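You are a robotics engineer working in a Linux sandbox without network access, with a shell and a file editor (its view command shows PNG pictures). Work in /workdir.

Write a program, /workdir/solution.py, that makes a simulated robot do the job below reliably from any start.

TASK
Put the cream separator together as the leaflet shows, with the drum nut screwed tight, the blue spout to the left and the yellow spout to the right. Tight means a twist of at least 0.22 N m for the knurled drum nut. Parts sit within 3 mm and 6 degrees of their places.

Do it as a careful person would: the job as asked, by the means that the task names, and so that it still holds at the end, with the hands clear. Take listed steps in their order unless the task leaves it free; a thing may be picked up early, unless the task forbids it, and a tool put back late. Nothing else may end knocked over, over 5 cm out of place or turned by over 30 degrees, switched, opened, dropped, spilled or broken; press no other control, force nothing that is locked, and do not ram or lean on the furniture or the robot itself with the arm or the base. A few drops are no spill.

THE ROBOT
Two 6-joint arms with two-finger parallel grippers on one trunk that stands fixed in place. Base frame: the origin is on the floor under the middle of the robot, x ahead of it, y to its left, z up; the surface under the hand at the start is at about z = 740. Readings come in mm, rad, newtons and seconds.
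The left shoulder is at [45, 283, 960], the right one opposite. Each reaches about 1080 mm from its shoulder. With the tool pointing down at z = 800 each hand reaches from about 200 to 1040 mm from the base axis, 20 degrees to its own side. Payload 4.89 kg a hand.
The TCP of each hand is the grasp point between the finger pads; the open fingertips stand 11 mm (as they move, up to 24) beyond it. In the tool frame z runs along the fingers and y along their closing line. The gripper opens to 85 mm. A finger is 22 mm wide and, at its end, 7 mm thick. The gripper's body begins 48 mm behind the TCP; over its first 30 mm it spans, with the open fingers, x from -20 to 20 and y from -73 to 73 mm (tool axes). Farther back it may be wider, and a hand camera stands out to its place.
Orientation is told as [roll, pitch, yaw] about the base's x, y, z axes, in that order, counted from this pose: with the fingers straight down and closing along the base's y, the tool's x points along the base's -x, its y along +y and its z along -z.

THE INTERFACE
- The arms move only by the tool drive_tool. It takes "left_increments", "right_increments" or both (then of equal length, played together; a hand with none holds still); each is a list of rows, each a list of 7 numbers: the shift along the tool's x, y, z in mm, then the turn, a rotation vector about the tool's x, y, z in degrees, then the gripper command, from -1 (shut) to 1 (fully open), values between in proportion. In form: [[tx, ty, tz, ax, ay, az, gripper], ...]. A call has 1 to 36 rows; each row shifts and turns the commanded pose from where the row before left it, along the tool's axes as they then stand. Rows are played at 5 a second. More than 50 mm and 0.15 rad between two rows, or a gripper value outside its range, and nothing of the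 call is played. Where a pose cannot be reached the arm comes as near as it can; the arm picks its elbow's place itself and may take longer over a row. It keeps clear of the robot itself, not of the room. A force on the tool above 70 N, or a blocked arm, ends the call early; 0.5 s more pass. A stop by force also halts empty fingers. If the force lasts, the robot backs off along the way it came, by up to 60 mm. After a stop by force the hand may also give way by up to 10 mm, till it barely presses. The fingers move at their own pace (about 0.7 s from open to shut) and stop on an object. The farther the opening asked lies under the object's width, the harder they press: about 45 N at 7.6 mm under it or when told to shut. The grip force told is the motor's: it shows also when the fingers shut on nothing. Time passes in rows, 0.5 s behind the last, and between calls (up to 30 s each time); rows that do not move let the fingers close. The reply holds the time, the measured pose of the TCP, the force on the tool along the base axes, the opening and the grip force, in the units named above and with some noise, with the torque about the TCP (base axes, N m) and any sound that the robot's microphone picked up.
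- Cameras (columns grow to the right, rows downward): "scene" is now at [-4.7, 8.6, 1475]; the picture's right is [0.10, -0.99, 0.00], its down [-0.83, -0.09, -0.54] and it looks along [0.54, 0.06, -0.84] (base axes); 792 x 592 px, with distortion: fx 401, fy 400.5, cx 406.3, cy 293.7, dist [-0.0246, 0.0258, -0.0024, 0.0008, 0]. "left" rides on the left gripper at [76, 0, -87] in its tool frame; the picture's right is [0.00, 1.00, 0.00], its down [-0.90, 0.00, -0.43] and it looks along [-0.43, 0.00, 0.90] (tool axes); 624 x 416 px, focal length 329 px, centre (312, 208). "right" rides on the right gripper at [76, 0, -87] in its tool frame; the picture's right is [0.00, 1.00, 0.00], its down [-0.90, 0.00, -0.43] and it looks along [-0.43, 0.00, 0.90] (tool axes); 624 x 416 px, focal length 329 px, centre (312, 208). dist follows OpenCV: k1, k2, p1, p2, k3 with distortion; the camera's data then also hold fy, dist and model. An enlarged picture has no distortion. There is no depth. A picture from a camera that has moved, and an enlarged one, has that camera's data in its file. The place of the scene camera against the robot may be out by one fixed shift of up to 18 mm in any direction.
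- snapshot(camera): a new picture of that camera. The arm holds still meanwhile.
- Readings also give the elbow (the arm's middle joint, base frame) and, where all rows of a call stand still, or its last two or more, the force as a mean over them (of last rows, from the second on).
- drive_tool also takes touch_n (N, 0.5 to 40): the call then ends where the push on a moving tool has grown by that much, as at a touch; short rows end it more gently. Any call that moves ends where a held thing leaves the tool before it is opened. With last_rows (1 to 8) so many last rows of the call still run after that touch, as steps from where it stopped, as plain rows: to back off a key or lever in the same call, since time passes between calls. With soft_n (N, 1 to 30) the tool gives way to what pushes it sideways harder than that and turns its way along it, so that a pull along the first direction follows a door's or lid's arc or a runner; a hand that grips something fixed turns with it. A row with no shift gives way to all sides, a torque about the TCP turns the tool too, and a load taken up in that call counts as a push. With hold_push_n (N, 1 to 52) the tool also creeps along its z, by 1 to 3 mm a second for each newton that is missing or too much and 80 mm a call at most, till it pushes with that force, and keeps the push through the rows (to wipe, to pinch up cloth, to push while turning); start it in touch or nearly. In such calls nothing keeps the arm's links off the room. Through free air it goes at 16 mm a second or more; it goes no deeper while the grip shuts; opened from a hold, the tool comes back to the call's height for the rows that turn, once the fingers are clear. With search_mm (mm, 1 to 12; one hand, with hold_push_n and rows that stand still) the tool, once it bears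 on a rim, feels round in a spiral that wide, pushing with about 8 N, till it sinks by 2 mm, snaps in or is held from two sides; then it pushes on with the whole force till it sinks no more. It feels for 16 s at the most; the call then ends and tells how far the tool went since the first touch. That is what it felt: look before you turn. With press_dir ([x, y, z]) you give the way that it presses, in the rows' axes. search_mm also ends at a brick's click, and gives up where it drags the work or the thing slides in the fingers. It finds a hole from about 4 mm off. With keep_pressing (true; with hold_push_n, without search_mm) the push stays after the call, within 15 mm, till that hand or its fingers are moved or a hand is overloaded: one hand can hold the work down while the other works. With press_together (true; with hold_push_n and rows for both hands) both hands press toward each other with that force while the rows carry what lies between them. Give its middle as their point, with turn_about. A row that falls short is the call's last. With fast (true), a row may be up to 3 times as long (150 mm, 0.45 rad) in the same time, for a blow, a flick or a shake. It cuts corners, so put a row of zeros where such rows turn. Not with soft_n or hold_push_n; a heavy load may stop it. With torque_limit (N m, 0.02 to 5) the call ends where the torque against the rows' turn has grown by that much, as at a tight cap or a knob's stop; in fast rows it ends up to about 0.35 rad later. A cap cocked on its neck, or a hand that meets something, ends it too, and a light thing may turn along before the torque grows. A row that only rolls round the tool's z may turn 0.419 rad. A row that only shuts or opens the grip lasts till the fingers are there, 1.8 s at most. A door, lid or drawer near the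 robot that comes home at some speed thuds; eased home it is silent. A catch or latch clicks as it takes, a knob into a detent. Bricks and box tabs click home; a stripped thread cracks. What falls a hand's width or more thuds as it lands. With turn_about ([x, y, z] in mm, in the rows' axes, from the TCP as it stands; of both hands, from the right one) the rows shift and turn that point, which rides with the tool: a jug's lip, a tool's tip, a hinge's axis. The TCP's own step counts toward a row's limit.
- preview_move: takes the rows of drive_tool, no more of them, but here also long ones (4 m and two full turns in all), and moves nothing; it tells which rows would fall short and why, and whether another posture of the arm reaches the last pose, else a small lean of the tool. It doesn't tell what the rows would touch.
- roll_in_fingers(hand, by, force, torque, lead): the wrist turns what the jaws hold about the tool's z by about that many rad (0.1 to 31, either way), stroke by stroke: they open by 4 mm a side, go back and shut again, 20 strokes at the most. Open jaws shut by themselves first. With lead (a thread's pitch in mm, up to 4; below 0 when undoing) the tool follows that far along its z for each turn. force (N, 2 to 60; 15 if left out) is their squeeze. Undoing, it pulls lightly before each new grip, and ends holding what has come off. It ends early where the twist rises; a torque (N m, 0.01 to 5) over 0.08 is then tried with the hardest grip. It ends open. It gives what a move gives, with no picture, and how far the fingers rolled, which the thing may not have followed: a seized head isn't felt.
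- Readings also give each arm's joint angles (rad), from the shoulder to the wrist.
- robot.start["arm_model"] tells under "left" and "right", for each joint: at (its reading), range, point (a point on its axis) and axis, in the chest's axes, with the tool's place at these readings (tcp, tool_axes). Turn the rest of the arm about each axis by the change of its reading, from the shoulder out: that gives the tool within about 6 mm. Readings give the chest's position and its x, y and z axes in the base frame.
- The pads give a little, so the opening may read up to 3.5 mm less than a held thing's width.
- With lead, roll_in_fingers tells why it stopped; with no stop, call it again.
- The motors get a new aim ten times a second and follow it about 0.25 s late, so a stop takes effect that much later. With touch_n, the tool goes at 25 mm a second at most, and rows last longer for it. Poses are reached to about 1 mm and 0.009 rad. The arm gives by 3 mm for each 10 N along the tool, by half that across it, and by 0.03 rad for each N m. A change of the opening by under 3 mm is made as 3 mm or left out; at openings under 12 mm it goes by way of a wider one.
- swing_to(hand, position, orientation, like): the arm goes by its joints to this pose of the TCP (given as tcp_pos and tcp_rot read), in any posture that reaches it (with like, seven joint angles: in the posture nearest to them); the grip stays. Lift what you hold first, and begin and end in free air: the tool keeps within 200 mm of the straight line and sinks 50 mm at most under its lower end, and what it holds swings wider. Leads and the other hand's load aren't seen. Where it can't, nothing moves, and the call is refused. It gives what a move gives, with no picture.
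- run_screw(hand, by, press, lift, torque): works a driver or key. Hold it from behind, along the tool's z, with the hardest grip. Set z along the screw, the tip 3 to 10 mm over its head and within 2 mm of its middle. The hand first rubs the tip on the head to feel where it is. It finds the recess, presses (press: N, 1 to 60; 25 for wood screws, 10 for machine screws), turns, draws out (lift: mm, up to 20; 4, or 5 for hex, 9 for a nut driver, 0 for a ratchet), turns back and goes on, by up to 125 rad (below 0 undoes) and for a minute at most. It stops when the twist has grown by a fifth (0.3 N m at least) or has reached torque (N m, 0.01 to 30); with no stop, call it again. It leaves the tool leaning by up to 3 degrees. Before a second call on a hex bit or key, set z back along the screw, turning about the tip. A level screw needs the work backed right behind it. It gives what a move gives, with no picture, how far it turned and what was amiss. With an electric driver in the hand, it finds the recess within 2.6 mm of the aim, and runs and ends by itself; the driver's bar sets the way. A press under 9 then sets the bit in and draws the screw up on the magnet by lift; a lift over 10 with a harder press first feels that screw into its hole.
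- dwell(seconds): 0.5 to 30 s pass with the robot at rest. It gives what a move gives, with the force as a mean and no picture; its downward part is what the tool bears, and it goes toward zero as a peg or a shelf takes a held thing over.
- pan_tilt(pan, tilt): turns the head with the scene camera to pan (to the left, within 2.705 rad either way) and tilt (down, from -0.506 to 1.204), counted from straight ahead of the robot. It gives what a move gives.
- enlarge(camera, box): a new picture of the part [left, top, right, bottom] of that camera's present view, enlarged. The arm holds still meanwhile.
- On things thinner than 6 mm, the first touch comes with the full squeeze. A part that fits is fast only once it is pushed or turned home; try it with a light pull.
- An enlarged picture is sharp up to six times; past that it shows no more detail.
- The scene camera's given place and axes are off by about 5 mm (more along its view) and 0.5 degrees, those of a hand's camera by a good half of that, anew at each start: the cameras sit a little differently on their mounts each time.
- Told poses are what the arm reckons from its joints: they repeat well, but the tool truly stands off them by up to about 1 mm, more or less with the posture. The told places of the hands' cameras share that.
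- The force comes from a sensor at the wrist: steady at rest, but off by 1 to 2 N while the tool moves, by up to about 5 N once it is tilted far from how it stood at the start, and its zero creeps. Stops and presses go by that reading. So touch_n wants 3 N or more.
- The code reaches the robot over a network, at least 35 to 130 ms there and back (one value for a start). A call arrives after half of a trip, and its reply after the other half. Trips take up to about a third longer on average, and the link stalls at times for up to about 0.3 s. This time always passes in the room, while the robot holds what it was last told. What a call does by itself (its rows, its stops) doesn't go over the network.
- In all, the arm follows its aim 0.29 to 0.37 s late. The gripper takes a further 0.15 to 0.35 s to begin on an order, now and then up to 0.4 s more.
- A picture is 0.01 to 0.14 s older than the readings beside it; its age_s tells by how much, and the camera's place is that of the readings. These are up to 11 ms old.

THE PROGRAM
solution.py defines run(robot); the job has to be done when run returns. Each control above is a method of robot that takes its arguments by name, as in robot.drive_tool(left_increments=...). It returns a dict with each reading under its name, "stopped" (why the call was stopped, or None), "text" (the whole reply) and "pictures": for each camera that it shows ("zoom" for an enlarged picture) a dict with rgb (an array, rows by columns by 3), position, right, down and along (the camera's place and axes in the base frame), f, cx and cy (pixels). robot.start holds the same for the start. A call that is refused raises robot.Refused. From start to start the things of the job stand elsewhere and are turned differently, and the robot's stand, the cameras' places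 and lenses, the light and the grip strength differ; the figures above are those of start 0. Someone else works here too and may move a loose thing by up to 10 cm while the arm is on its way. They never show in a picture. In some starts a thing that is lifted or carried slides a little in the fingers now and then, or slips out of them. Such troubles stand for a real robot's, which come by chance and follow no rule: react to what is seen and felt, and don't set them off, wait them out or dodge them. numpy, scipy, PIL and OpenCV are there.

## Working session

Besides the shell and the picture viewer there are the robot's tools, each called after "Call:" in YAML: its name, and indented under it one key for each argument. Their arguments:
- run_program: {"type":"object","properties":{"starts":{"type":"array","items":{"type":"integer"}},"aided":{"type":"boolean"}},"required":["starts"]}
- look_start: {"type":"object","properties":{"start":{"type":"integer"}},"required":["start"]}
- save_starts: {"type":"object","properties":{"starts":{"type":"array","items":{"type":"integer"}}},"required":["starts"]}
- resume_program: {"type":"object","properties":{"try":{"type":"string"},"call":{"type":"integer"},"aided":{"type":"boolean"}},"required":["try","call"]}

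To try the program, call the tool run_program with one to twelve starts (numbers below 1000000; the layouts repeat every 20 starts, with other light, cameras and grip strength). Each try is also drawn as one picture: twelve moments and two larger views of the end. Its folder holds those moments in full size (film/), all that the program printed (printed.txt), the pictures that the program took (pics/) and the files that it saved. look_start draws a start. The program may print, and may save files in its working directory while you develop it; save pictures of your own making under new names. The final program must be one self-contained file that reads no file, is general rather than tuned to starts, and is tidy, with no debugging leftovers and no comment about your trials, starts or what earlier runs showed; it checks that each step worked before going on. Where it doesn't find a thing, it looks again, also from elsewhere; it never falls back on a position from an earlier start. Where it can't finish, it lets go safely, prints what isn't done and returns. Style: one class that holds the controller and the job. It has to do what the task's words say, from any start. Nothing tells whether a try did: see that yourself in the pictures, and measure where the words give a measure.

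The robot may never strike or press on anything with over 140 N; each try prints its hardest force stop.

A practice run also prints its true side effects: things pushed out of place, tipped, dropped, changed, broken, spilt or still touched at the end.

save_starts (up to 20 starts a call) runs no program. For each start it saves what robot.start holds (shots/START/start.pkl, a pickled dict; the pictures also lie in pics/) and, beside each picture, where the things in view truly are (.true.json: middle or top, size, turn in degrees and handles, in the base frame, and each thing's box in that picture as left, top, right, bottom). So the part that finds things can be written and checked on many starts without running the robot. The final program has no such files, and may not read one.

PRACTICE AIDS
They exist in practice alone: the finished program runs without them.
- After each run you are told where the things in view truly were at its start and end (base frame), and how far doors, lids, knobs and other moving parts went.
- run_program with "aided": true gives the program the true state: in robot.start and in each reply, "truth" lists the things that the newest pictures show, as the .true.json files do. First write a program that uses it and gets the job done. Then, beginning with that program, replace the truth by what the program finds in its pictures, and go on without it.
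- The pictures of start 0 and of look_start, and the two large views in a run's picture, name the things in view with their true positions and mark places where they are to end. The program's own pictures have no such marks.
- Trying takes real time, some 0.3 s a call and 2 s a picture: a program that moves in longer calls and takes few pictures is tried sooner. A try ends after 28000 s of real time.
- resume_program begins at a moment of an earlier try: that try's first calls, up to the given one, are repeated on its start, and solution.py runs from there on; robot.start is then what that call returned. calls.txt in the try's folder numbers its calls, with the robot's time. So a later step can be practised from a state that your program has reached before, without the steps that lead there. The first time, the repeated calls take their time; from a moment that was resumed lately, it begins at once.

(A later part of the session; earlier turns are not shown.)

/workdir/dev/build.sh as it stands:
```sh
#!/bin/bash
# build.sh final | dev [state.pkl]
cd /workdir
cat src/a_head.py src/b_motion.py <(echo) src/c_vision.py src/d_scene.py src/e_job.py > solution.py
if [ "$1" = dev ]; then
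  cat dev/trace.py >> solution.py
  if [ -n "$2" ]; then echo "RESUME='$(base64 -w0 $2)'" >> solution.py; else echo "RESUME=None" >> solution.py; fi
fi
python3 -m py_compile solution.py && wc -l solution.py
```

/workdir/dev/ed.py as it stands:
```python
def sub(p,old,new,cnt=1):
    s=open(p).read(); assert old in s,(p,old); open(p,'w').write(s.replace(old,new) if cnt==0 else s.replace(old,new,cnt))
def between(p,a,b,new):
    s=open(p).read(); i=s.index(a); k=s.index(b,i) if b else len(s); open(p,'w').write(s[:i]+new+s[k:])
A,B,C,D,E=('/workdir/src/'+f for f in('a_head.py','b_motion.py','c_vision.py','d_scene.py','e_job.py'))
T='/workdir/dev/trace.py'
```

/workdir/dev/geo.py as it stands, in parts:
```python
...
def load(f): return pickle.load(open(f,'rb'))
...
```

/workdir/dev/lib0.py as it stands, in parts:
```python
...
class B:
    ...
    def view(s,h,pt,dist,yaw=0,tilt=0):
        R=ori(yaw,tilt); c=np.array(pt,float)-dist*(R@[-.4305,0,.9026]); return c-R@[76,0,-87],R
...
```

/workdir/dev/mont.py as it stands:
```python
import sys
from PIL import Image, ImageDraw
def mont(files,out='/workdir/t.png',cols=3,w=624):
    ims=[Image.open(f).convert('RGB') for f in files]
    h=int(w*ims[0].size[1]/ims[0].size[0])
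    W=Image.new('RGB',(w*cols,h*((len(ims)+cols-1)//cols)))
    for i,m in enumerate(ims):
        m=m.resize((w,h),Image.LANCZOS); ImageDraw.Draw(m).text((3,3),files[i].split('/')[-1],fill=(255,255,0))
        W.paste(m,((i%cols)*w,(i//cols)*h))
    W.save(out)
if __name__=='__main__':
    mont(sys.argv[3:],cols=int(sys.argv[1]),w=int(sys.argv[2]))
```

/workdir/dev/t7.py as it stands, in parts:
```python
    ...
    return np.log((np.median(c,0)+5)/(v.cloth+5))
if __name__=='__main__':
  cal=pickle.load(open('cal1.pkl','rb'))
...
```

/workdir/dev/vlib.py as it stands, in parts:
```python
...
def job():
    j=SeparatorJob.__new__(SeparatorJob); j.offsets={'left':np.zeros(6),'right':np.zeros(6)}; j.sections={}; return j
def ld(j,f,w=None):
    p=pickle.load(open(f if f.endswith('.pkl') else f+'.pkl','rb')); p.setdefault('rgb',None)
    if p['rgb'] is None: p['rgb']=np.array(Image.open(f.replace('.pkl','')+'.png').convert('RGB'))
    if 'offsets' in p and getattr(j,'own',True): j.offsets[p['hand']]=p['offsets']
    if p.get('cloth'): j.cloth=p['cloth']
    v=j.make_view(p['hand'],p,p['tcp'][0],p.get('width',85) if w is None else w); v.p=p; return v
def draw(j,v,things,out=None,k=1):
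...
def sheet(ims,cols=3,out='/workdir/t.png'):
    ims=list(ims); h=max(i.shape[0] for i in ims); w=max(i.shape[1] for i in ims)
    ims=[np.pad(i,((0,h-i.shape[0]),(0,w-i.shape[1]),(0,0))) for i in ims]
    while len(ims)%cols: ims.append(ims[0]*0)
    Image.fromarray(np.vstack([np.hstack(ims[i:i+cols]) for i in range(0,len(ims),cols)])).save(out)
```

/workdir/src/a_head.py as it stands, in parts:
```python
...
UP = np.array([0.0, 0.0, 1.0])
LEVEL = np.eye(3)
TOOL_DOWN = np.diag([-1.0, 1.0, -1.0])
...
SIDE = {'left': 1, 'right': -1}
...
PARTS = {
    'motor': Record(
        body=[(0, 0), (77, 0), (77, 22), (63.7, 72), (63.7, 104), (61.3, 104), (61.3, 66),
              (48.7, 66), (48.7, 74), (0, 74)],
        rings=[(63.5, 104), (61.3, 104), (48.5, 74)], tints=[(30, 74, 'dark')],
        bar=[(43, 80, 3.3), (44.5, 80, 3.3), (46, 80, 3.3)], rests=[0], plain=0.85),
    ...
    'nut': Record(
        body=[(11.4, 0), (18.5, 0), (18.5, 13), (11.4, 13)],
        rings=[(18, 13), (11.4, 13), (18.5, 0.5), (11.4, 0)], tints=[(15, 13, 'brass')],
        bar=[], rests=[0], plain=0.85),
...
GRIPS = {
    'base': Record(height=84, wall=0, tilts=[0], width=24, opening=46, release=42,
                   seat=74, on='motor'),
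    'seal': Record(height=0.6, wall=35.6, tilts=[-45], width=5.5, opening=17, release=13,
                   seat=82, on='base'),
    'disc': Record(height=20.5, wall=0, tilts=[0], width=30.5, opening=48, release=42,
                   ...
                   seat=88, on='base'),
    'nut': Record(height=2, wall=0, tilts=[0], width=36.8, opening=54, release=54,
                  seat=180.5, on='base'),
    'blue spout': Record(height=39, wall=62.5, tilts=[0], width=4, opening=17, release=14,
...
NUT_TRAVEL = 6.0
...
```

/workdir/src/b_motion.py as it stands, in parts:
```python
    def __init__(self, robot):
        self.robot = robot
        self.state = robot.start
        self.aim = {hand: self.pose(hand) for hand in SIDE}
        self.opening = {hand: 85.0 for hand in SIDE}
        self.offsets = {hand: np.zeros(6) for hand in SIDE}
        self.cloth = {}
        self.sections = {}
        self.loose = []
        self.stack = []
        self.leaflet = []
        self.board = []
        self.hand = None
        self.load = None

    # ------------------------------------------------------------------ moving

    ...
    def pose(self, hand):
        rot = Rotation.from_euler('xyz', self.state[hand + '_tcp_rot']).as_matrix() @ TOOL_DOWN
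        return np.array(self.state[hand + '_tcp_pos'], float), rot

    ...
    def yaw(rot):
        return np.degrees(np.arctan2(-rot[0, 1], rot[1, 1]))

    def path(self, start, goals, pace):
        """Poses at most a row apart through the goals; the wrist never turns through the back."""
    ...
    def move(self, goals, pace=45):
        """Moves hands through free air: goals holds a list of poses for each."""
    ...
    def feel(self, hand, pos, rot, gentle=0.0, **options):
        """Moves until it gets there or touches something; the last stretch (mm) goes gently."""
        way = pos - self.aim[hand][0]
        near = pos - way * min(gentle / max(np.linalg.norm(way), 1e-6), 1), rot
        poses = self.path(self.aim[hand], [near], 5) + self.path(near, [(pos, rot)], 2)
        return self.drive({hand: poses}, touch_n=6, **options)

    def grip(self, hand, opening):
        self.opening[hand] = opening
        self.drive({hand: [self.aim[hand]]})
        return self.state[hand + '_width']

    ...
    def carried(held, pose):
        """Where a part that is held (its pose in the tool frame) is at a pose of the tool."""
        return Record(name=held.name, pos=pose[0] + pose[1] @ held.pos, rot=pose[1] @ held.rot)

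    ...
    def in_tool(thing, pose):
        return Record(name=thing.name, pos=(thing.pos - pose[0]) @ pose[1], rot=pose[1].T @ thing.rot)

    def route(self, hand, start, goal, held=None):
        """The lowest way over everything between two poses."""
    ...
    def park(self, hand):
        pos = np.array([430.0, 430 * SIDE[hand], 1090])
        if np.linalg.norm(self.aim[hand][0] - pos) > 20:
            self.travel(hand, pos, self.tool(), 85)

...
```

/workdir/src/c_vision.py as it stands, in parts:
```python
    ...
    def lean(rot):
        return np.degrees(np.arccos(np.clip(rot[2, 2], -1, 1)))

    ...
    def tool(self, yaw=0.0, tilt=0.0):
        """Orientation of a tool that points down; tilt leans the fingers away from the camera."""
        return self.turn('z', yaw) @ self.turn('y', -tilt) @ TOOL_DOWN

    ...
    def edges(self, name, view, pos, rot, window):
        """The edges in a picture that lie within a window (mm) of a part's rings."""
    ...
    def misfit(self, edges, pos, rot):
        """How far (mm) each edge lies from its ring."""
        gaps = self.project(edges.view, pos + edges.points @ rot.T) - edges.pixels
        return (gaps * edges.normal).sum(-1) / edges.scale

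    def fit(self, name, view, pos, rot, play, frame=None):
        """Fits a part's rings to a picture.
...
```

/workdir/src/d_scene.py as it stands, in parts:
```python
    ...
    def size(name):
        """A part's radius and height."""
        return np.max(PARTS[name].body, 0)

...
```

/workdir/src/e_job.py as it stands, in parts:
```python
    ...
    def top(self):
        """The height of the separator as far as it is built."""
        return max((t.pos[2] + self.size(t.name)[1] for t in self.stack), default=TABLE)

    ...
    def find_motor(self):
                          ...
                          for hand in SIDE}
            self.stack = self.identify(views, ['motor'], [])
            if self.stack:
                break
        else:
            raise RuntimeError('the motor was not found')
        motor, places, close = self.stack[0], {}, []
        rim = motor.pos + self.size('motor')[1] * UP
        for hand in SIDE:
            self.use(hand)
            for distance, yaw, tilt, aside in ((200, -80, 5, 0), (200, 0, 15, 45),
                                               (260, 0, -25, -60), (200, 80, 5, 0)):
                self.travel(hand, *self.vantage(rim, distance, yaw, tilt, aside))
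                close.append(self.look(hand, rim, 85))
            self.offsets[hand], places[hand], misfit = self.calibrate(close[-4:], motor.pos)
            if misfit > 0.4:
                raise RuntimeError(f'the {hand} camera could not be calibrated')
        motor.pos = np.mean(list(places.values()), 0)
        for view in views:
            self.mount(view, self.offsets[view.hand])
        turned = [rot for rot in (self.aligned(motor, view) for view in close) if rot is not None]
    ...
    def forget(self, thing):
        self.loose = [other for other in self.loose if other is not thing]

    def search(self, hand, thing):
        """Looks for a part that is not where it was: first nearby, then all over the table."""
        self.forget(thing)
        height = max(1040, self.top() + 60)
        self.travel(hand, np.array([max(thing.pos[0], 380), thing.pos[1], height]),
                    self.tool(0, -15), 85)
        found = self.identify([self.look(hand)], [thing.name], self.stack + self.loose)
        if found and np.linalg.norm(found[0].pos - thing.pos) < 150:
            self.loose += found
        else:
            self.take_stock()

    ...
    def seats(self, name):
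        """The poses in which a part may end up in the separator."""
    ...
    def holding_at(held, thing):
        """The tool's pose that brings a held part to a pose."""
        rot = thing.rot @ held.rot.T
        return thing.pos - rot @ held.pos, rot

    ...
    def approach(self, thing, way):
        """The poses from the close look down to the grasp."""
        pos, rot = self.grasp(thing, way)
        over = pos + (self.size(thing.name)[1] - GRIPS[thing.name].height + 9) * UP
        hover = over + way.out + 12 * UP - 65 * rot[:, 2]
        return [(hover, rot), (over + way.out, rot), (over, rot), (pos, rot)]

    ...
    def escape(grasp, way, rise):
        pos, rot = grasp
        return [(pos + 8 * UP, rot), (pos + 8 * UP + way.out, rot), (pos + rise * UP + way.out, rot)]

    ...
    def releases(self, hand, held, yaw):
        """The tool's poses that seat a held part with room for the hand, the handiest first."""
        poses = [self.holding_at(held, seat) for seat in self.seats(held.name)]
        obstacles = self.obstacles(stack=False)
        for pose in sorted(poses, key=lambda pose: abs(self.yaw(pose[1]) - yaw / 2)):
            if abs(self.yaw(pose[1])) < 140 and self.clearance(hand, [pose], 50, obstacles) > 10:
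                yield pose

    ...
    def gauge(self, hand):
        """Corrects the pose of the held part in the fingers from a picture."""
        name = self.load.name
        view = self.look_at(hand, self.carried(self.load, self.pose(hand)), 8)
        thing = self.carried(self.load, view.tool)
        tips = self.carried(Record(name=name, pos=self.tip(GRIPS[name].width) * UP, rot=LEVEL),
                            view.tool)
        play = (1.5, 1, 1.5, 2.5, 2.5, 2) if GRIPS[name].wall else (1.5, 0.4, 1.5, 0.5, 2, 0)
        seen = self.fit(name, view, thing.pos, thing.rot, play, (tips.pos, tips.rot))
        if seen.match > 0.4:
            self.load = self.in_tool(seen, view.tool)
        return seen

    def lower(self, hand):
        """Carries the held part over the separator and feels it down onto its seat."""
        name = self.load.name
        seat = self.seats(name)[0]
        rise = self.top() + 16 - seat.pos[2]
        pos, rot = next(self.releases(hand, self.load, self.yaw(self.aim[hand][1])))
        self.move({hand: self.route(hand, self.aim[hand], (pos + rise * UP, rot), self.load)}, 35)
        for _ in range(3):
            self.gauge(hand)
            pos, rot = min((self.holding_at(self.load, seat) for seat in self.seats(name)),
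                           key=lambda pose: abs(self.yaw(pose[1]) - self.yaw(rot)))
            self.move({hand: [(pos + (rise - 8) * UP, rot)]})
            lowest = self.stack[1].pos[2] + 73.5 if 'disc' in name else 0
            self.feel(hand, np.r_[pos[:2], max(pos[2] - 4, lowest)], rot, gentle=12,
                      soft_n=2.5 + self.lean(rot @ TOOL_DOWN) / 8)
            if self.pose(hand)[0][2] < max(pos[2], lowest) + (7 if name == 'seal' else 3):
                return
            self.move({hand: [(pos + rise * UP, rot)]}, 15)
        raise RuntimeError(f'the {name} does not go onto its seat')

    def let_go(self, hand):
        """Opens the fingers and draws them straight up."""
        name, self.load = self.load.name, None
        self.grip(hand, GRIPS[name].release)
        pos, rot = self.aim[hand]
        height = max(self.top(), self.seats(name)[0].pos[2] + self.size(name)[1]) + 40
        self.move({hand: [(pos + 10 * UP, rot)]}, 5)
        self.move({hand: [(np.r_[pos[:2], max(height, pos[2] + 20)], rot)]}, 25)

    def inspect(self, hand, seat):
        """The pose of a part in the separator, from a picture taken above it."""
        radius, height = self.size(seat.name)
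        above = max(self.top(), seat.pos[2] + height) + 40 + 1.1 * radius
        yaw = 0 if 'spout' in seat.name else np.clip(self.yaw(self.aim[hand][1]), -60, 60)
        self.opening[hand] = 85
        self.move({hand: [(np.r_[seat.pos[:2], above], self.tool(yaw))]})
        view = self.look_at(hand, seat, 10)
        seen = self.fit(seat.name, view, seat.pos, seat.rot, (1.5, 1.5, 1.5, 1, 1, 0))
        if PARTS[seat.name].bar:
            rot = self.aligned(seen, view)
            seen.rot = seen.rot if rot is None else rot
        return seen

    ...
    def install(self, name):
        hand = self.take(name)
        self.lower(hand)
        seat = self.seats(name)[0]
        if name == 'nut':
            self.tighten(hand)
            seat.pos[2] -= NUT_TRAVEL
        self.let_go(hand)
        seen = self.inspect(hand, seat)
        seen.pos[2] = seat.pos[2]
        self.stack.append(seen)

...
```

Call:
run_program:
  starts: [0]
  aided: true

```text
start 0: the program ran to its end; ended at 370 s after 214 calls; force stops 0; side effects: sep nut on the floor; picture: runs/015_start0/film.png
truly, at the start (base frame, mm): separator motor middle [470.0, 100.0, 792.0], turned -90.0 degrees; drum base middle [295.0, -92.0, 799.0], turned -84.0 degrees; rubber seal middle [273.0, 176.0, 759.0], turned -95.0 degrees; cone disc middle [456.0, -133.0, 753.0], turned -81.0 degrees; cone disc middle [608.0, -107.0, 753.0], turned 73.0 degrees; cone disc middle [472.0, -225.0, 753.0], turned -77.0 degrees; cone disc middle [559.0, -359.0, 753.0], turned -50.0 degrees; cone disc middle [611.0, 94.0, 753.0], turned 35.0 degrees; cone disc middle [612.0, -256.0, 753.0], turned 150.0 degrees; parting disc middle [516.0, -473.0, 755.0], turned -49.0 degrees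; drum hood middle [443.0, -322.0, 786.0], turned -89.0 degrees; skim milk spout middle [310.0, 429.0, 777.0], turned 93.0 degrees; cream spout middle [299.0, -271.0, 763.0], turned -87.0 degrees; float chamber middle [584.0, 266.0, 771.0], turned -5.0 degrees; float middle [427.0, 423.0, 752.0], turned -173.0 degrees; milk bowl middle [596.0, 506.0, 781.0], turned 113.0 degrees
truly, at the end (base frame, mm): separator motor middle [470.0, 100.0, 792.0], turned -90.0 degrees; drum base middle [470.0, 101.0, 873.0], turned -90.0 degrees; rubber seal middle [470.0, 101.0, 825.0], turned -109.0 degrees; cone disc middle [470.0, 101.0, 872.0], turned -78.0 degrees; cone disc middle [469.0, 101.0, 864.0], turned 73.0 degrees; cone disc middle [469.0, 101.0, 856.0], turned -92.0 degrees; cone disc middle [470.0, 101.0, 880.0], turned 33.0 degrees; drum hood middle [470.0, 101.0, 874.0], turned -94.0 degrees; skim milk spout middle [310.0, 429.0, 777.0], turned 93.0 degrees; cream spout middle [299.0, -271.0, 763.0], turned -87.0 degrees; float chamber middle [584.0, 266.0, 771.0], turned -5.0 degrees; float middle [427.0, 423.0, 752.0], turned -173.0 degrees; milk bowl middle [596.0, 506.0, 781.0], turned 113.0 degrees; milk stopper middle [280.0, 263.0, 796.0], turned -95.0 degrees; knurled drum nut middle [313.0, -564.0, 33.0], turned 22.0 degrees; drying board middle [275.0, 208.0, 751.0], turned -95.0 degrees
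42.00  
[310s c177]   inspect [right, <parting disc [470.9  99.1 875. ] h0.0 l0.0>] -> <parting disc [470.8  98.9 875. ] h0.0 l0.4 m0.61> | true-est [-0.7  0.  -0. ] yaw-49.0 tilt0 v043_inspect_parting-disc 
[310s c177] ===== hood
[310s c178]   plan [<hood [ 443.7 -322.6  740. ] h0.0 l0.0 m1.21>] -> [right, <way yaw0 t0 s0 out0>]  
[314s c180]   locate [right, <hood [ 443.7 -322.6  740. ] h0.0 l0.0 m1.21>] -> <hood [ 444.1 -322.5  739.9] h0.0 l0.0 m0.87> | true-est [-1.1  0.5  0.1] yaw-89.0 tilt0 v044_locate_hood 
[318s c182]   feel free at [ 444.8 -322.5  845.9] vs goal [ 0.7 -0.   0.1] F[0.0, -0.6, 0.0] w52.5
[319s c183]   grip [right, 0] -> 34.00  
[326s c186]   gauge [right] -> <hood [469.5  98.5 948.4] h0.1 l0.1 m1.15> | true-est [-0.4  0.3  0.6] yaw-89.0 tilt0 v045_gauge_hood d_in_tool [-0.   0.1  0.8] [ 0.3 -0.2  0. ] 
[333s c188]   feel touch at [471.7  99.3 934.6] vs goal [-0.2  0.8  3.8] F[-0.6, -0.5, 0.8] w34.0
[335s c189]   grip [right, 46] -> 46.00  
[339s c193]   inspect [right, <hood [470.9  99.1 828. ] h0.0 l0.0>] -> <hood [470.8  99.4 827.7] h0.0 l0.4 m1.00> | true-est [-0.8  0.3  0.3] yaw-89.0 tilt0 v046_inspect_hood 
[339s c193] ===== nut
[339s c194]   plan [<nut [331.3  56.6 740. ] h0.0 l0.0 m1.13>] -> [right, <way yaw-15 t0 s0 out0>]  
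[341s c196]   locate [right, <nut [331.3  56.6 740. ] h0.0 l0.0 m1.13>] -> <nut [331.9  57.2 740. ] h0.0 l0.0 m0.86>  v047_locate_nut 
[345s c198]   feel free at [331.9  56.9 765.2] vs goal [-0.  -0.3  0.2] F[-0.3, 0.4, 0.3] w54.0
[348s c199]   grip [right, 0] -> 38.00  
[352s c202]   gauge [right] -> <nut [469.7  99.7 949.9] h15.1 l1.7 m0.75>  v048_gauge_nut d_in_tool [ 1.5  0.5 -1. ] [ 0.2  1.3 -0. ] 
[356s c204]   feel touch at [471.5  99.4 951. ] vs goal [-0.4  0.9 10.3] F[-0.1, 1.2, 0.4] w38.0
[357s c206]   gauge [right] -> <nut [470.5  98.9 949.6] h15.2 l1.5 m0.79>  v049_gauge_nut d_in_tool [ 0.7  0.  -0.4] [0.  1.7 0. ] 
[361s c208]   feel touch at [471.1  99.4 951.4] vs goal [-0.8  1.  11. ] F[-1.3, 1.2, 0.2] w38.0
[362s c210]   gauge [right] -> <nut [471.1  98.8 949.2] h15.2 l1.5 m0.82>  v050_gauge_nut d_in_tool [ 0.3 -0.  -0. ] [0.1 1.4 0. ] 
[365s c212]   feel touch at [470.9  99.3 951.3] vs goal [-0.7  0.9 10.9] F[-0.8, 1.5, 0.4] w38.0
[367s c213] install RAISED RuntimeError('the nut does not go onto its seat')
Stopped: the nut does not go onto its seat. Not fitted: nut, blue spout, yellow spout, chamber, float, bowl, stopper.
[370s c214]     ['heard: thud, thud, thud, thud']
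[370s c214] end
```

```bash
cd /workdir/runs/015_start0; cut -c1-230 printed.txt | grep -v -e grip -e plan | head -75; python3 ../../dev/mont.py 4 470 v021*.png v022*.png v024*.png v025*.png v039*.png v040*.png v042*.png v043*.png v045*.png v046*.png v047*.png v049*.png; ls *.png | head -60 | tr '\n' ' '
```

```text
[27s c22]   calibrate [<views>, [468.4 101.8 740. ]] -> [[-1.  -0.2  0.2 -2.  -2.1  3.4], [469.9 100.  740. ], 0.10]  
[44s c31]   calibrate [<views>, [468.4 101.8 740. ]] -> [[-0.5 -1.7  3.2 -2.2 -3.3 -3.4], [470.5 100.2 740. ], 0.13]  
[44s c31]   find_motor  -> <views> <motor [470.2 100.1 740. ] h-89.8 l0.0 m1.30>| true-est [-0.2 -0.1  0. ] yaw-90.0 tilt0{'left': array([-1. , -0.2,  0.2, -2. , -2.1,  3.4]), 'right': array([-0.5, -1.7,  3.2, -2.2, -3.3, -3.4])} 
[44s c31]   take_stock  -> None [<bowl [597.2 506.1 740. ] h0.0 l0.0 m1.20>, <blue spout [311.8 399.9 740. ] h93.2 l0.0 m1.32>, <yellow spout [ 299.  -242.5  740. ] h-86.6 l0.0 m1.28>, <chamber [584.4 264.7 740. ] h0.0 l0.0 m1.28>
[44s c31]   face_motor  -> None <motor [470.2 100.1 740. ] h-89.8 l0.0 m1.30>| true-est [-0.2 -0.1  0. ] yaw-90.0 tilt0{'left': array([-1. , -0.2,  0.2, -2. , -2.1,  3.4]), 'right': array([-0.5, -1.7,  3.2, -2.2, -3.3, -3.4])} 
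[44s c31] ===== base
[61s c34]   locate [right, <base [295.2 -96.1 740. ] h0.0 l0.0 m1.10>] -> <base [295.6 -91.9 739.5] h96.2 l0.0 m0.97> | true-est [-0.6 -0.1 -0. ] yaw-84.0 tilt0 v017_locate_base 
[66s c36]   feel free at [295.8 -91.6 847.3] vs goal [ 0.2  0.3 -0.4] F[0.3, 0.4, 0.0] w46.0
[74s c40]   gauge [right] -> <base [469.5 100.2 859.5] h90.4 l0.5 m0.96> | true-est [-0.4 -0.7 -0. ] yaw-90.0 tilt0 v018_gauge_base d_in_tool [ 0.2 -0.3  0.1] [ 0.4 -0.3 -0. ] 
[78s c42]   feel touch at [471.   99.4 921.7] vs goal [-0.2  0.2  3.9] F[-0.3, -0.2, -2.2] w23.5
[84s c47]   inspect [right, <base [470.2 100.1 814. ] h-89.8 l0.0>] -> <base [470.9  99.1 814.2] h-89.7 l0.3 m1.06> | true-est [-0.7  0.6 -0.7] yaw-90.0 tilt0 v019_inspect_base 
[84s c47] ===== seal
[91s c51]   locate [left, <seal [272.8 176.6 756. ] h0.0 l0.0 m1.38>] -> <seal [272.7 175.9 755.8] h0.0 l0.0 m0.93> | true-est [0.3 0.1 0.2] yaw-95.0 tilt0 v020_locate_seal 
[95s c53]   feel free at [298.8 150.4 780.9] vs goal [ 0.1  0.6 -0.6] F[0.7, 1.8, -2.5] w16.8
[102s c57]   gauge [left] -> <seal [472.4  98.8 950.2] h-16.1 l2.6 m0.92> | true-est [-0.5  0.2 -0.2] yaw-111.0 tilt2 v021_gauge_seal d_in_tool [-0.1  0.1 -1.9] [-2.2  1.8 -0.3] 
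[110s c59]   feel touch at [488.8  67.1 850.6] vs goal [ 0.7 -0.6  7.6] F[1.2, 2.0, -0.9] w6.0
[116s c64]   inspect [left, <seal [470.9  99.1 822. ] h0.0 l0.0>] -> <seal [470.8  98.9 822.9] h-0.0 l0.1 m0.70> | true-est [-0.8  0.1 -0.9] yaw-109.0 tilt0 v022_inspect_seal 
[116s c64] ===== disc
[121s c68]   locate [right, <disc [ 560.3 -360.7  740. ] h0.0 l0.0 m1.27>] -> <disc [ 560.1 -359.1  739.9] h0.0 l0.0 m0.90> | true-est [-1.1  0.1 -0.4] yaw-50.0 tilt0 v023_locate_disc 
[125s c70]   feel free at [ 560.2 -359.4  783.8] vs goal [ 0.1 -0.3 -0.3] F[-0.1, 0.1, -0.3] w48.0
[133s c74]   gauge [right] -> <disc [469.7  99.2 946.7] h0.0 l0.6 m0.85> | true-est [-0.6 -0.3  0.8] yaw-49.0 tilt0 v024_gauge_disc d_in_tool [-0.2  0.4  0.9] [ 0.2 -0.5 -0. ] 
[140s c76]   feel free at [470.3  99.  886.7] vs goal [-0.9  0.5 -0.8] F[-0.4, 0.5, 0.3] w30.5
[147s c81]   inspect [right, <disc [470.9  99.1 826.5] h0.0 l0.0>] -> <disc [470.6  99.4 826.3] h0.0 l0.5 m0.76> | true-est [-0.5  0.5  0.2] yaw-46.0 tilt0 v025_inspect_disc 
[147s c81] ===== disc
[150s c84]   locate [right, <disc [ 612.8 -257.2  740. ] h0.0 l0.0 m1.32>] -> <disc [ 612.3 -256.6  740. ] h0.0 l0.0 m0.93> | true-est [-0.3  0.6 -0.5] yaw150.0 tilt0 v026_locate_disc 
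[154s c86]   feel free at [ 612.7 -256.6  784.3] vs goal [ 0.4 -0.   0.1] F[-0.2, 0.1, 0.1] w48.0
[161s c90]   gauge [right] -> <disc [469.7  99.  948.5] h0.2 l0.3 m0.86> | true-est [-0.7 -1.   1. ] yaw150.0 tilt0 v027_gauge_disc d_in_tool [-0.1  0.5  0.8] [ 0.2 -0.5  0. ] 
[168s c92]   feel free at [470.9  98.8 887.6] vs goal [-0.8  0.2  0.1] F[-0.5, 0.3, -0.6] w30.8
[174s c97]   inspect [right, <disc [470.9  99.1 834.5] h0.0 l0.0>] -> <disc [470.7  99.  834.8] h0.0 l0.5 m0.66> | true-est [-0.6 -0.1 -0.3] yaw151.0 tilt0 v028_inspect_disc 
[174s c97] ===== disc
[177s c100]   locate [right, <disc [ 473.3 -227.2  740. ] h0.0 l0.0 m1.31>] -> <disc [ 472.1 -224.7  739.8] h0.0 l0.0 m0.94> | true-est [-0.1 -0.3 -0.3] yaw-77.0 tilt0 v029_locate_disc 
[181s c102]   feel free at [ 472.2 -224.9  783.9] vs goal [ 0.1 -0.2 -0. ] F[0.0, -0.2, -0.3] w48.0
[188s c106]   gauge [right] -> <disc [470.3  99.3 947.6] h-14.5 l0.4 m0.86> | true-est [-0.2 -0.3  0.9] yaw-92.0 tilt0 v030_gauge_disc d_in_tool [-0.2  0.4  0.8] [ 0.2 -0.4 -0. ] 
[195s c108]   feel free at [471.7  99.8 887.5] vs goal [0.6 1.3 0. ] F[-0.1, 0.0, -0.1] w30.0
[202s c113]   inspect [right, <disc [470.9  99.1 842.5] h0.0 l0.0>] -> <disc [472.   99.5 842.8] h0.0 l0.5 m0.70> | true-est [-0.9 -0.5 -0.3] yaw-92.0 tilt0 v031_inspect_disc 
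[202s c113] ===== disc
[205s c116]   locate [right, <disc [ 608.4 -107.6  740. ] h0.0 l0.0 m1.32>] -> <disc [ 608.4 -106.6  739.9] h0.0 l0.0 m0.93> | true-est [-0.4 -0.4 -0.4] yaw73.0 tilt0 v032_locate_disc 
[208s c118]   feel free at [ 608.9 -106.7  784. ] vs goal [ 0.5 -0.1 -0. ] F[-0.5, 0.2, -0.2] w48.5
[216s c122]   gauge [right] -> <disc [471.2  99.6 947.9] h0.1 l0.3 m0.84> | true-est [-0.1 -0.6  0.6] yaw73.0 tilt0 v033_gauge_disc d_in_tool [-0.1  0.6  0.8] [ 0.2 -0.5 -0. ] 
[223s c124]   feel touch at [472.   99.4 894.9] vs goal [0.3 0.8 3.5] F[0.0, 0.1, 1.0] w30.0
[229s c129]   inspect [right, <disc [470.9  99.1 850.5] h0.0 l0.0>] -> <disc [471.4  98.9 850.8] h0.0 l0.5 m0.64> | true-est [-0.3  0.  -0.3] yaw73.0 tilt0 v034_inspect_disc 
[229s c129] ===== disc
[232s c132]   locate [right, <disc [ 458.4 -134.6  740. ] h0.0 l0.0 m1.33>] -> <disc [ 457.  -133.1  739.9] h0.0 l0.0 m0.96> | true-est [-1.   0.1 -0.4] yaw-81.0 tilt0 v035_locate_disc 
[236s c134]   feel free at [ 456.8 -133.1  784.4] vs goal [-0.2 -0.   0.4] F[0.0, 0.0, 0.0] w48.5
[243s c138]   gauge [right] -> <disc [470.8  99.6 948.5] h0.1 l0.4 m0.84> | true-est [-0.7 -0.7  1. ] yaw-80.0 tilt0 v036_gauge_disc d_in_tool [0.1 0.5 0.7] [ 0.2 -0.4  0. ] 
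[249s c140]   feel touch at [471.   99.4 903.4] vs goal [-0.1  0.8  3.7] F[-0.2, 0.1, 0.6] w30.5
[255s c145]   inspect [right, <disc [470.9  99.1 858.5] h0.0 l0.0>] -> <disc [471.3  99.  858.9] h0.0 l0.4 m0.64> | true-est [-0.2 -0.1 -0.4] yaw-79.0 tilt0 v037_inspect_disc 
[255s c145] ===== disc
[258s c148]   locate [right, <disc [611.4  93.7 740. ] h0.0 l0.0 m1.33>] -> <disc [612.   94.2 740.1] h0.0 l0.0 m0.90> | true-est [-1.  -0.2 -0.6] yaw35.0 tilt0 v038_locate_disc 
[262s c150]   feel free at [612.2  94.5 784.5] vs goal [0.2 0.3 0.3] F[-0.4, -0.2, 0.1] w48.5
[269s c154]   gauge [right] -> <disc [471.3  99.7 948.5] h0.1 l0.4 m0.86> | true-est [-0.2 -0.7  1. ] yaw35.0 tilt0 v039_gauge_disc d_in_tool [-0.3  0.4  0.8] [ 0.1 -0.5 -0. ] 
[275s c156]   feel touch at [471.   99.1 911. ] vs goal [-0.5  0.5  3.2] F[-0.1, 0.2, 1.0] w30.5
[281s c161]   inspect [right, <disc [470.9  99.1 866.5] h0.0 l0.0>] -> <disc [470.9  99.1 866.6] h0.0 l0.4 m0.70> | true-est [-0.8 -0.2 -0.1] yaw35.0 tilt0 v040_inspect_disc 
[281s c161] ===== parting disc
[285s c164]   locate [right, <parting disc [ 518.3 -474.7  740. ] h0.0 l0.0 m0.71>] -> <parting disc [ 516.3 -473.8  739.9] h0.0 l0.0 m0.95> | true-est [-0.3  0.8  0.1] yaw-49.0 tilt0 v041_locate_parting-disc 
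[289s c166]   feel free at [ 517.  -474.3  786.9] vs goal [ 0.7 -0.5  0.9] F[0.3, -0.3, -0.2] w48.5
[298s c170]   gauge [right] -> <parting disc [467.8  99.4 948.9] h0.1 l0.2 m0.84> | true-est [-0.8 -0.4  1.1] yaw-49.0 tilt0 v042_gauge_parting-disc d_in_tool [0.  0.5 0.6] [ 0.3 -0.3 -0. ] 
[304s c172]   feel touch at [471.4  99.1 921.9] vs goal [-0.4  0.5  3.1] F[0.0, 0.1, 1.2] w30.5
[310s c177]   inspect [right, <parting disc [470.9  99.1 875. ] h0.0 l0.0>] -> <parting disc [470.8  98.9 875. ] h0.0 l0.4 m0.61> | true-est [-0.7  0.  -0. ] yaw-49.0 tilt0 v043_inspect_parting-disc 
[310s c177] ===== hood
[314s c180]   locate [right, <hood [ 443.7 -322.6  740. ] h0.0 l0.0 m1.21>] -> <hood [ 444.1 -322.5  739.9] h0.0 l0.0 m0.87> | true-est [-1.1  0.5  0.1] yaw-89.0 tilt0 v044_locate_hood 
[318s c182]   feel free at [ 444.8 -322.5  845.9] vs goal [ 0.7 -0.   0.1] F[0.0, -0.6, 0.0] w52.5
[326s c186]   gauge [right] -> <hood [469.5  98.5 948.4] h0.1 l0.1 m1.15> | true-est [-0.4  0.3  0.6] yaw-89.0 tilt0 v045_gauge_hood d_in_tool [-0.   0.1  0.8] [ 0.3 -0.2  0. ] 
[333s c188]   feel touch at [471.7  99.3 934.6] vs goal [-0.2  0.8  3.8] F[-0.6, -0.5, 0.8] w34.0
[339s c193]   inspect [right, <hood [470.9  99.1 828. ] h0.0 l0.0>] -> <hood [470.8  99.4 827.7] h0.0 l0.4 m1.00> | true-est [-0.8  0.3  0.3] yaw-89.0 tilt0 v046_inspect_hood 
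[339s c193] ===== nut
[341s c196]   locate [right, <nut [331.3  56.6 740. ] h0.0 l0.0 m1.13>] -> <nut [331.9  57.2 740. ] h0.0 l0.0 m0.86>  v047_locate_nut 
[345s c198]   feel free at [331.9  56.9 765.2] vs goal [-0.  -0.3  0.2] F[-0.3, 0.4, 0.3] w54.0
[352s c202]   gauge [right] -> <nut [469.7  99.7 949.9] h15.1 l1.7 m0.75>  v048_gauge_nut d_in_tool [ 1.5  0.5 -1. ] [ 0.2  1.3 -0. ] 
[356s c204]   feel touch at [471.5  99.4 951. ] vs goal [-0.4  0.9 10.3] F[-0.1, 1.2, 0.4] w38.0
[357s c206]   gauge [right] -> <nut [470.5  98.9 949.6] h15.2 l1.5 m0.79>  v049_gauge_nut d_in_tool [ 0.7  0.  -0.4] [0.  1.7 0. ] 
[361s c208]   feel touch at [471.1  99.4 951.4] vs goal [-0.8  1.  11. ] F[-1.3, 1.2, 0.2] w38.0
[362s c210]   gauge [right] -> <nut [471.1  98.8 949.2] h15.2 l1.5 m0.82>  v050_gauge_nut d_in_tool [ 0.3 -0.  -0. ] [0.1 1.4 0. ] 
[365s c212]   feel touch at [470.9  99.3 951.3] vs goal [-0.7  0.9 10.9] F[-0.8, 1.5, 0.4] w38.0
[367s c213] install RAISED RuntimeError('the nut does not go onto its seat')
film.png v001_survey_.png v002_survey_.png v003_survey_.png v004_survey_.png v005_survey_.png v006_survey_.png v007_survey_.png v008_survey_.png v009_find_motor_.png v010_find_motor_.png v011_find_motor_.png v012_find_motor_.png v013_find_motor_.png v014_find_motor_.png v015_find_motor_.png v016_find_motor_.png v017_locate_base.png v018_gauge_base.png v019_inspect_base.png v020_locate_seal.png v021_gauge_seal.png v022_inspect_seal.png v023_locate_disc.png v024_gauge_disc.png v025_inspect_disc.png v026_locate_disc.png v027_gauge_disc.png v028_inspect_disc.png v029_locate_disc.png v030_gauge_disc.png v031_inspect_disc.png v032_locate_disc.png v033_gauge_disc.png v034_inspect_disc.png v035_locate_disc.png v036_gauge_disc.png v037_inspect_disc.png v038_locate_disc.png v039_gauge_disc.png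 v040_inspect_disc.png v041_locate_parting-disc.png v042_gauge_parting-disc.png v043_inspect_parting-disc.png v044_locate_hood.png v045_gauge_hood.png v046_inspect_hood.png v047_locate_nut.png v048_gauge_nut.png v049_gauge_nut.png v050_gauge_nut.png 
```

View /workdir/t.png

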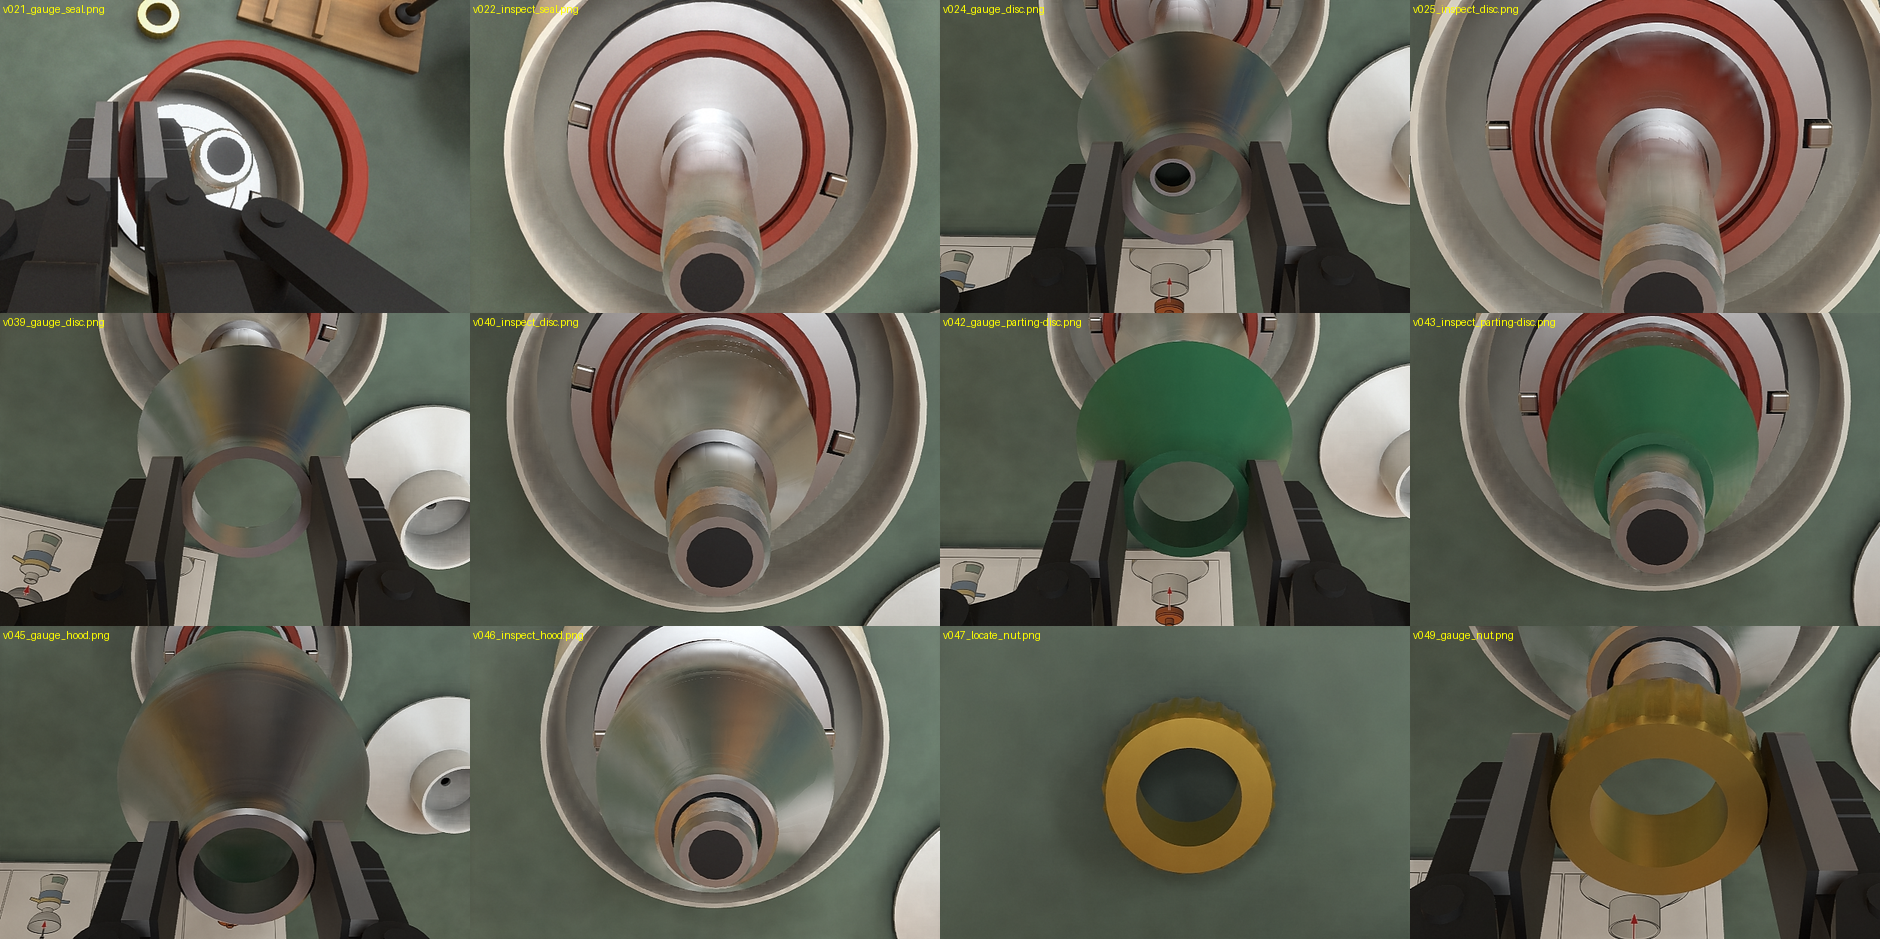

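```bash
cd /workdir/dev; cat > refine.py <<'E'
from vlib import *
def refine(j,name,items,play=(1.5,1.5,0.7,0,0,0),it=4,win=0.8,fixz=()):
    """items: (view,pos,rot). Refits each ring's r,z over views."""
    P=PARTS[name]
    for k in range(it):
        items=[(v,(t:=j.fit(name,v,p,R,play)).pos,t.rot) for v,p,R in items]; ms=[round(j.fit(name,v,p,R,(0,)*6).match,2) for v,p,R in items]
        rings=list(P.rings); new=[]
        for i,(r,z) in enumerate(rings):
            P.rings=[(r,z)]; E=[j.edges(name,v,p,R,win) for v,p,R in items]; P.rings=rings
            def res(x):
                out=[]
                for e,(v,p,R) in zip(E,items):
                    e2=Record(**vars(e)); e2.points=e.points*[x[0]/r,x[0]/r,0]+[0,0,x[1]]; out.append(j.misfit(e2,p,R)*e.weight)
                return np.concatenate(out+[[(x[1]-z)*(30 if i in fixz else 0.5)]])
            s=least_squares(res,[r,z],loss='soft_l1',f_scale=.15); new.append((round(float(s.x[0]),2),round(float(s.x[1]),2)))
            if k==it-1: print('  ring',i,new[-1],'n',sum(len(e.points) for e in E),'of',sum(e.shown for e in E),'med',np.median(abs(s.fun)).round(2))
        P.rings=new; print(ms,new)
    return items
def held(j,v):
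    return j.carried(Record(**v.p['load']),v.tool) if hasattr(j,'carried') else Record(name=v.p['load']['name'],pos=v.tool[0]+v.tool[1]@v.p['load']['pos'],rot=v.tool[1]@v.p['load']['rot'])
if __name__=='__main__':
    j=job(); D='/workdir/runs/015_start0/'
    a=ld(j,D+'v047_locate_nut'); b=ld(j,D+'v048_gauge_nut'); h=held(j,b)
    PARTS['nut'].body=[(11.4, 0), (18.5, 0), (18.5, 14), (11.4, 14)]; PARTS['nut'].rings=[(18, 14), (11.4, 14), (18.5, 0.5), (11.4, 0)]
    print(h.pos)
    it=refine(j,'nut',[(a,np.array([331.9,57.2,740]),LEVEL),(b,h.pos-[0,0,0.8],h.rot)],play=(1.5,1.5,0,0,0,0))
    print([i[1] for i in it])
    sheet([draw(j,v,[Record(name='nut',pos=p,rot=R)],k=1.5) for v,p,R in it],2)
E
python3 refine.py
```

```text
[471.2   99.19 948.88]
[np.float64(0.94), np.float64(0.79)] [(17.91, 13.99), (11.38, 13.96), (18.45, 0.6), (11.4, 0.07)]
[np.float64(0.96), np.float64(0.79)] [(17.91, 13.99), (11.38, 13.96), (18.45, 0.66), (11.4, 0.07)]
[np.float64(0.96), np.float64(0.79)] [(17.91, 13.99), (11.38, 13.96), (18.46, 0.68), (11.4, 0.07)]
  ring 0 (17.91, 13.99) n 195 of 195 med 0.02
  ring 1 (11.38, 13.96) n 239 of 240 med 0.02
  ring 2 (18.47, 0.72) n 91 of 91 med 0.11
  ring 3 (11.4, 0.07) n 107 of 107 med 0.03
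[np.float64(0.96), np.float64(0.79)] [(17.91, 13.99), (11.38, 13.96), (18.47, 0.72), (11.4, 0.07)]
[array([331.57,  57.28, 740.  ]), array([470.67,  99.78, 948.08])]
```

View /workdir/t.png

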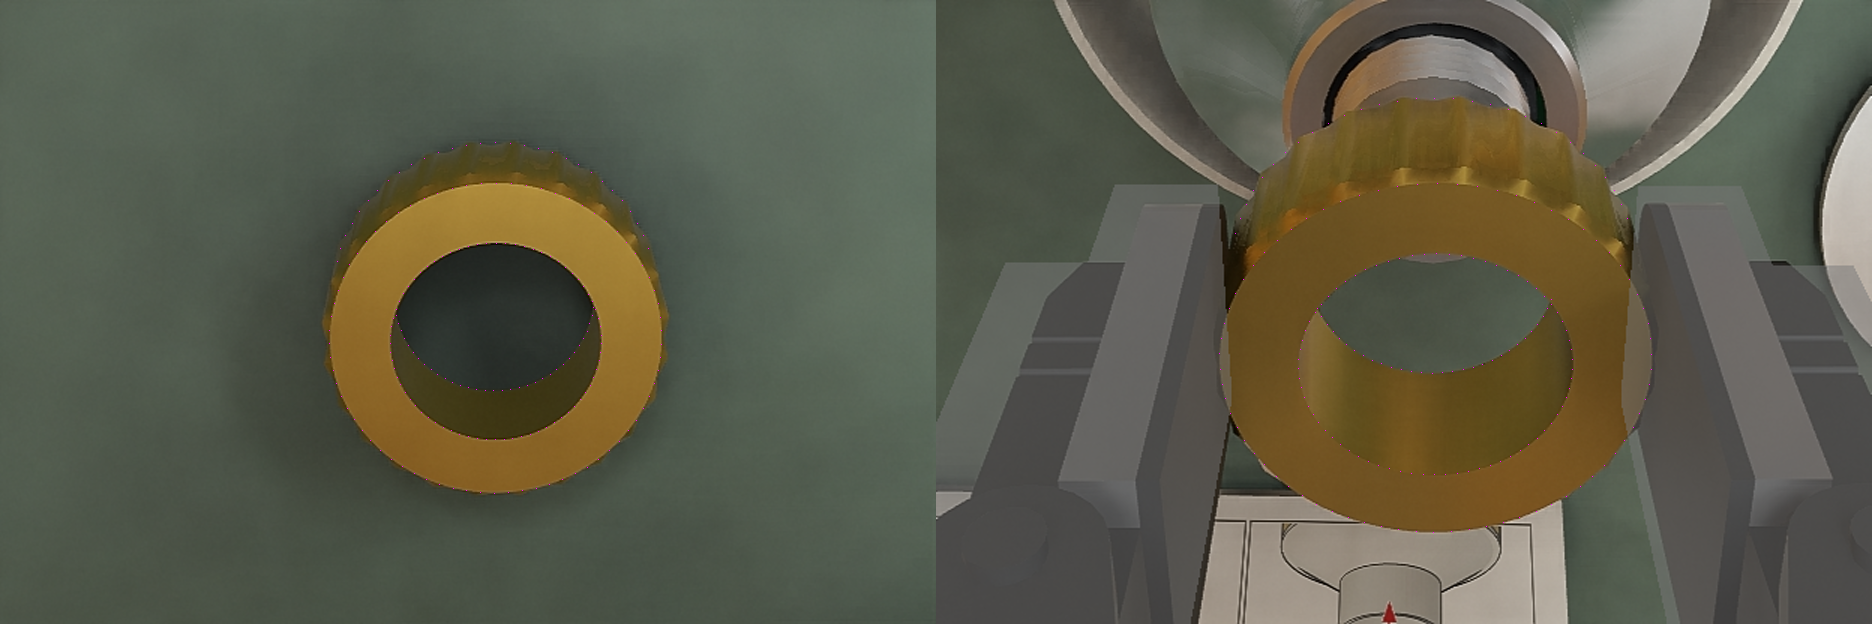

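```bash
cd /workdir; python3 - <<'E'
import sys; sys.path.insert(0,'dev')
from ed import *
sub(A,'''        body=[(11.4, 0), (18.5, 0), (18.5, 13), (11.4, 13)],
        rings=[(18, 13), (11.4, 13), (18.5, 0.5), (11.4, 0)], tints=[(15, 13, 'brass')],''','''        body=[(11.4, 0), (18.5, 0), (18.5, 13), (17.9, 14), (11.4, 14)],
        rings=[(17.9, 14), (11.4, 14), (18.5, 0.7), (11.4, 0)], tints=[(15, 14, 'brass')],''')
sub(A,"width=36.8, opening=54, release=54,\n                  seat=180.5","width=37.4, opening=54, release=54,\n                  seat=180")
sub(B,"        self.load = None\n","        self.load = None\n        self.taken = None\n")
sub(E,'''                    self.forget(thing)
''','''                    self.forget(thing)
                    self.taken = thing, way
''')
between(E,"        play = (1.5, 1, 1.5, 2.5","    def lower",'''        firm = (1.5, 1, 1.5, 2.5, 2.5, 2) if GRIPS[name].wall else (1, 0.6, 1, 0, 0, 0)
        seen = self.fit(name, view, thing.pos, thing.rot, firm, (tips.pos, tips.rot))
        if seen.match < 0.7:
            slid = self.fit(name, view, thing.pos, thing.rot, np.add(firm, (2, 0, 3, 1, 4, 0)),
                            (tips.pos, tips.rot))
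            seen = slid if slid.match > seen.match + 0.08 else seen
        if seen.match > 0.4:
            self.load = self.in_tool(seen, view.tool)
        return seen

''')
between(E,"    def lower","    def inspect",'''    def lower(self, hand):
        """Carries the held part over the separator and feels it down onto its seat."""
        name = self.load.name
        rise = self.top() + 16 - self.seats(name)[0].pos[2]
        pos, rot = next(self.releases(hand, self.load, self.yaw(self.aim[hand][1])))
        self.move({hand: self.route(hand, self.aim[hand], (pos + rise * UP, rot), self.load)}, 35)
        for _ in range(3):
            self.gauge(hand)
            pos, rot = min((self.holding_at(self.load, seat) for seat in self.seats(name)),
                           key=lambda pose: abs(self.yaw(pose[1]) - self.yaw(rot)))
            self.move({hand: [(pos + (rise - 8) * UP, rot)]})
            # The palm would meet the spindle before the lowest discs are down; they slide the rest.
            lowest = self.stack[1].pos[2] + 73.5 if name == 'disc' else 0
            self.feel(hand, np.r_[pos[:2], max(pos[2] - 4, lowest)], rot, gentle=14,
                      soft_n=2.5 + self.lean(rot @ TOOL_DOWN) / 8)
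            spare = {'seal': 7, 'nut': NUT_TRAVEL + 2}.get(name, 3)
            if self.pose(hand)[0][2] < max(pos[2], lowest) + spare:
                return
            self.move({hand: [(pos + rise * UP, rot)]}, 15)
        raise RuntimeError(f'the {name} does not go onto its seat')

    def let_go(self, hand):
        """Opens the fingers and draws them straight up."""
        name, self.load = self.load.name, None
        self.grip(hand, GRIPS[name].release)
        pos, rot = self.aim[hand]
        height = max(self.top(), self.seats(name)[0].pos[2] + self.size(name)[1]) + 40
        rising = self.path(self.aim[hand], [(pos + 10 * UP, rot)], 5)
        self.move({hand: rising + [(np.r_[pos[:2], max(height, pos[2] + 20)], rot)]}, 25)

    def put_back(self, hand):
        """Sets the held part down where it was taken from."""
        thing, way = self.taken
        pos, rot = self.holding_at(self.load, thing)
        poses = self.escape((pos, rot), way, 25)[::-1]
        self.move({hand: self.route(hand, self.aim[hand], poses[0], self.load)}, 30)
        self.move({hand: poses[1:]}, 15)
        self.feel(hand, pos - 4 * UP, rot, gentle=12)
        self.load = None
        self.grip(hand, GRIPS[thing.name].opening)
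        self.move({hand: [(pos, rot) for pos, _ in self.approach(thing, way)[2::-1]]}, 20)
        self.loose.append(thing)

''')
sub(E,"            seat.pos[2] -= NUT_TRAVEL\n","")
sub(E,'''        for hand in SIDE:
            self.park(hand)


def run''','''        if self.load:
            self.put_back(self.hand)
        for hand in SIDE:
            self.park(hand)


def run''')
E
dev/build.sh dev runs/015_start0/state_c0193.pkl; sed -n 190,196p runs/015_start0/calls.txt | cut -c1-150
```

```text
1187 solution.py
190 335.9 s drive_tool
191 337.3 s drive_tool
192 339.1 s drive_tool
193 339.1 s enlarge
194 339.4 s preview_move
195 341.3 s drive_tool
196 341.4 s enlarge
```

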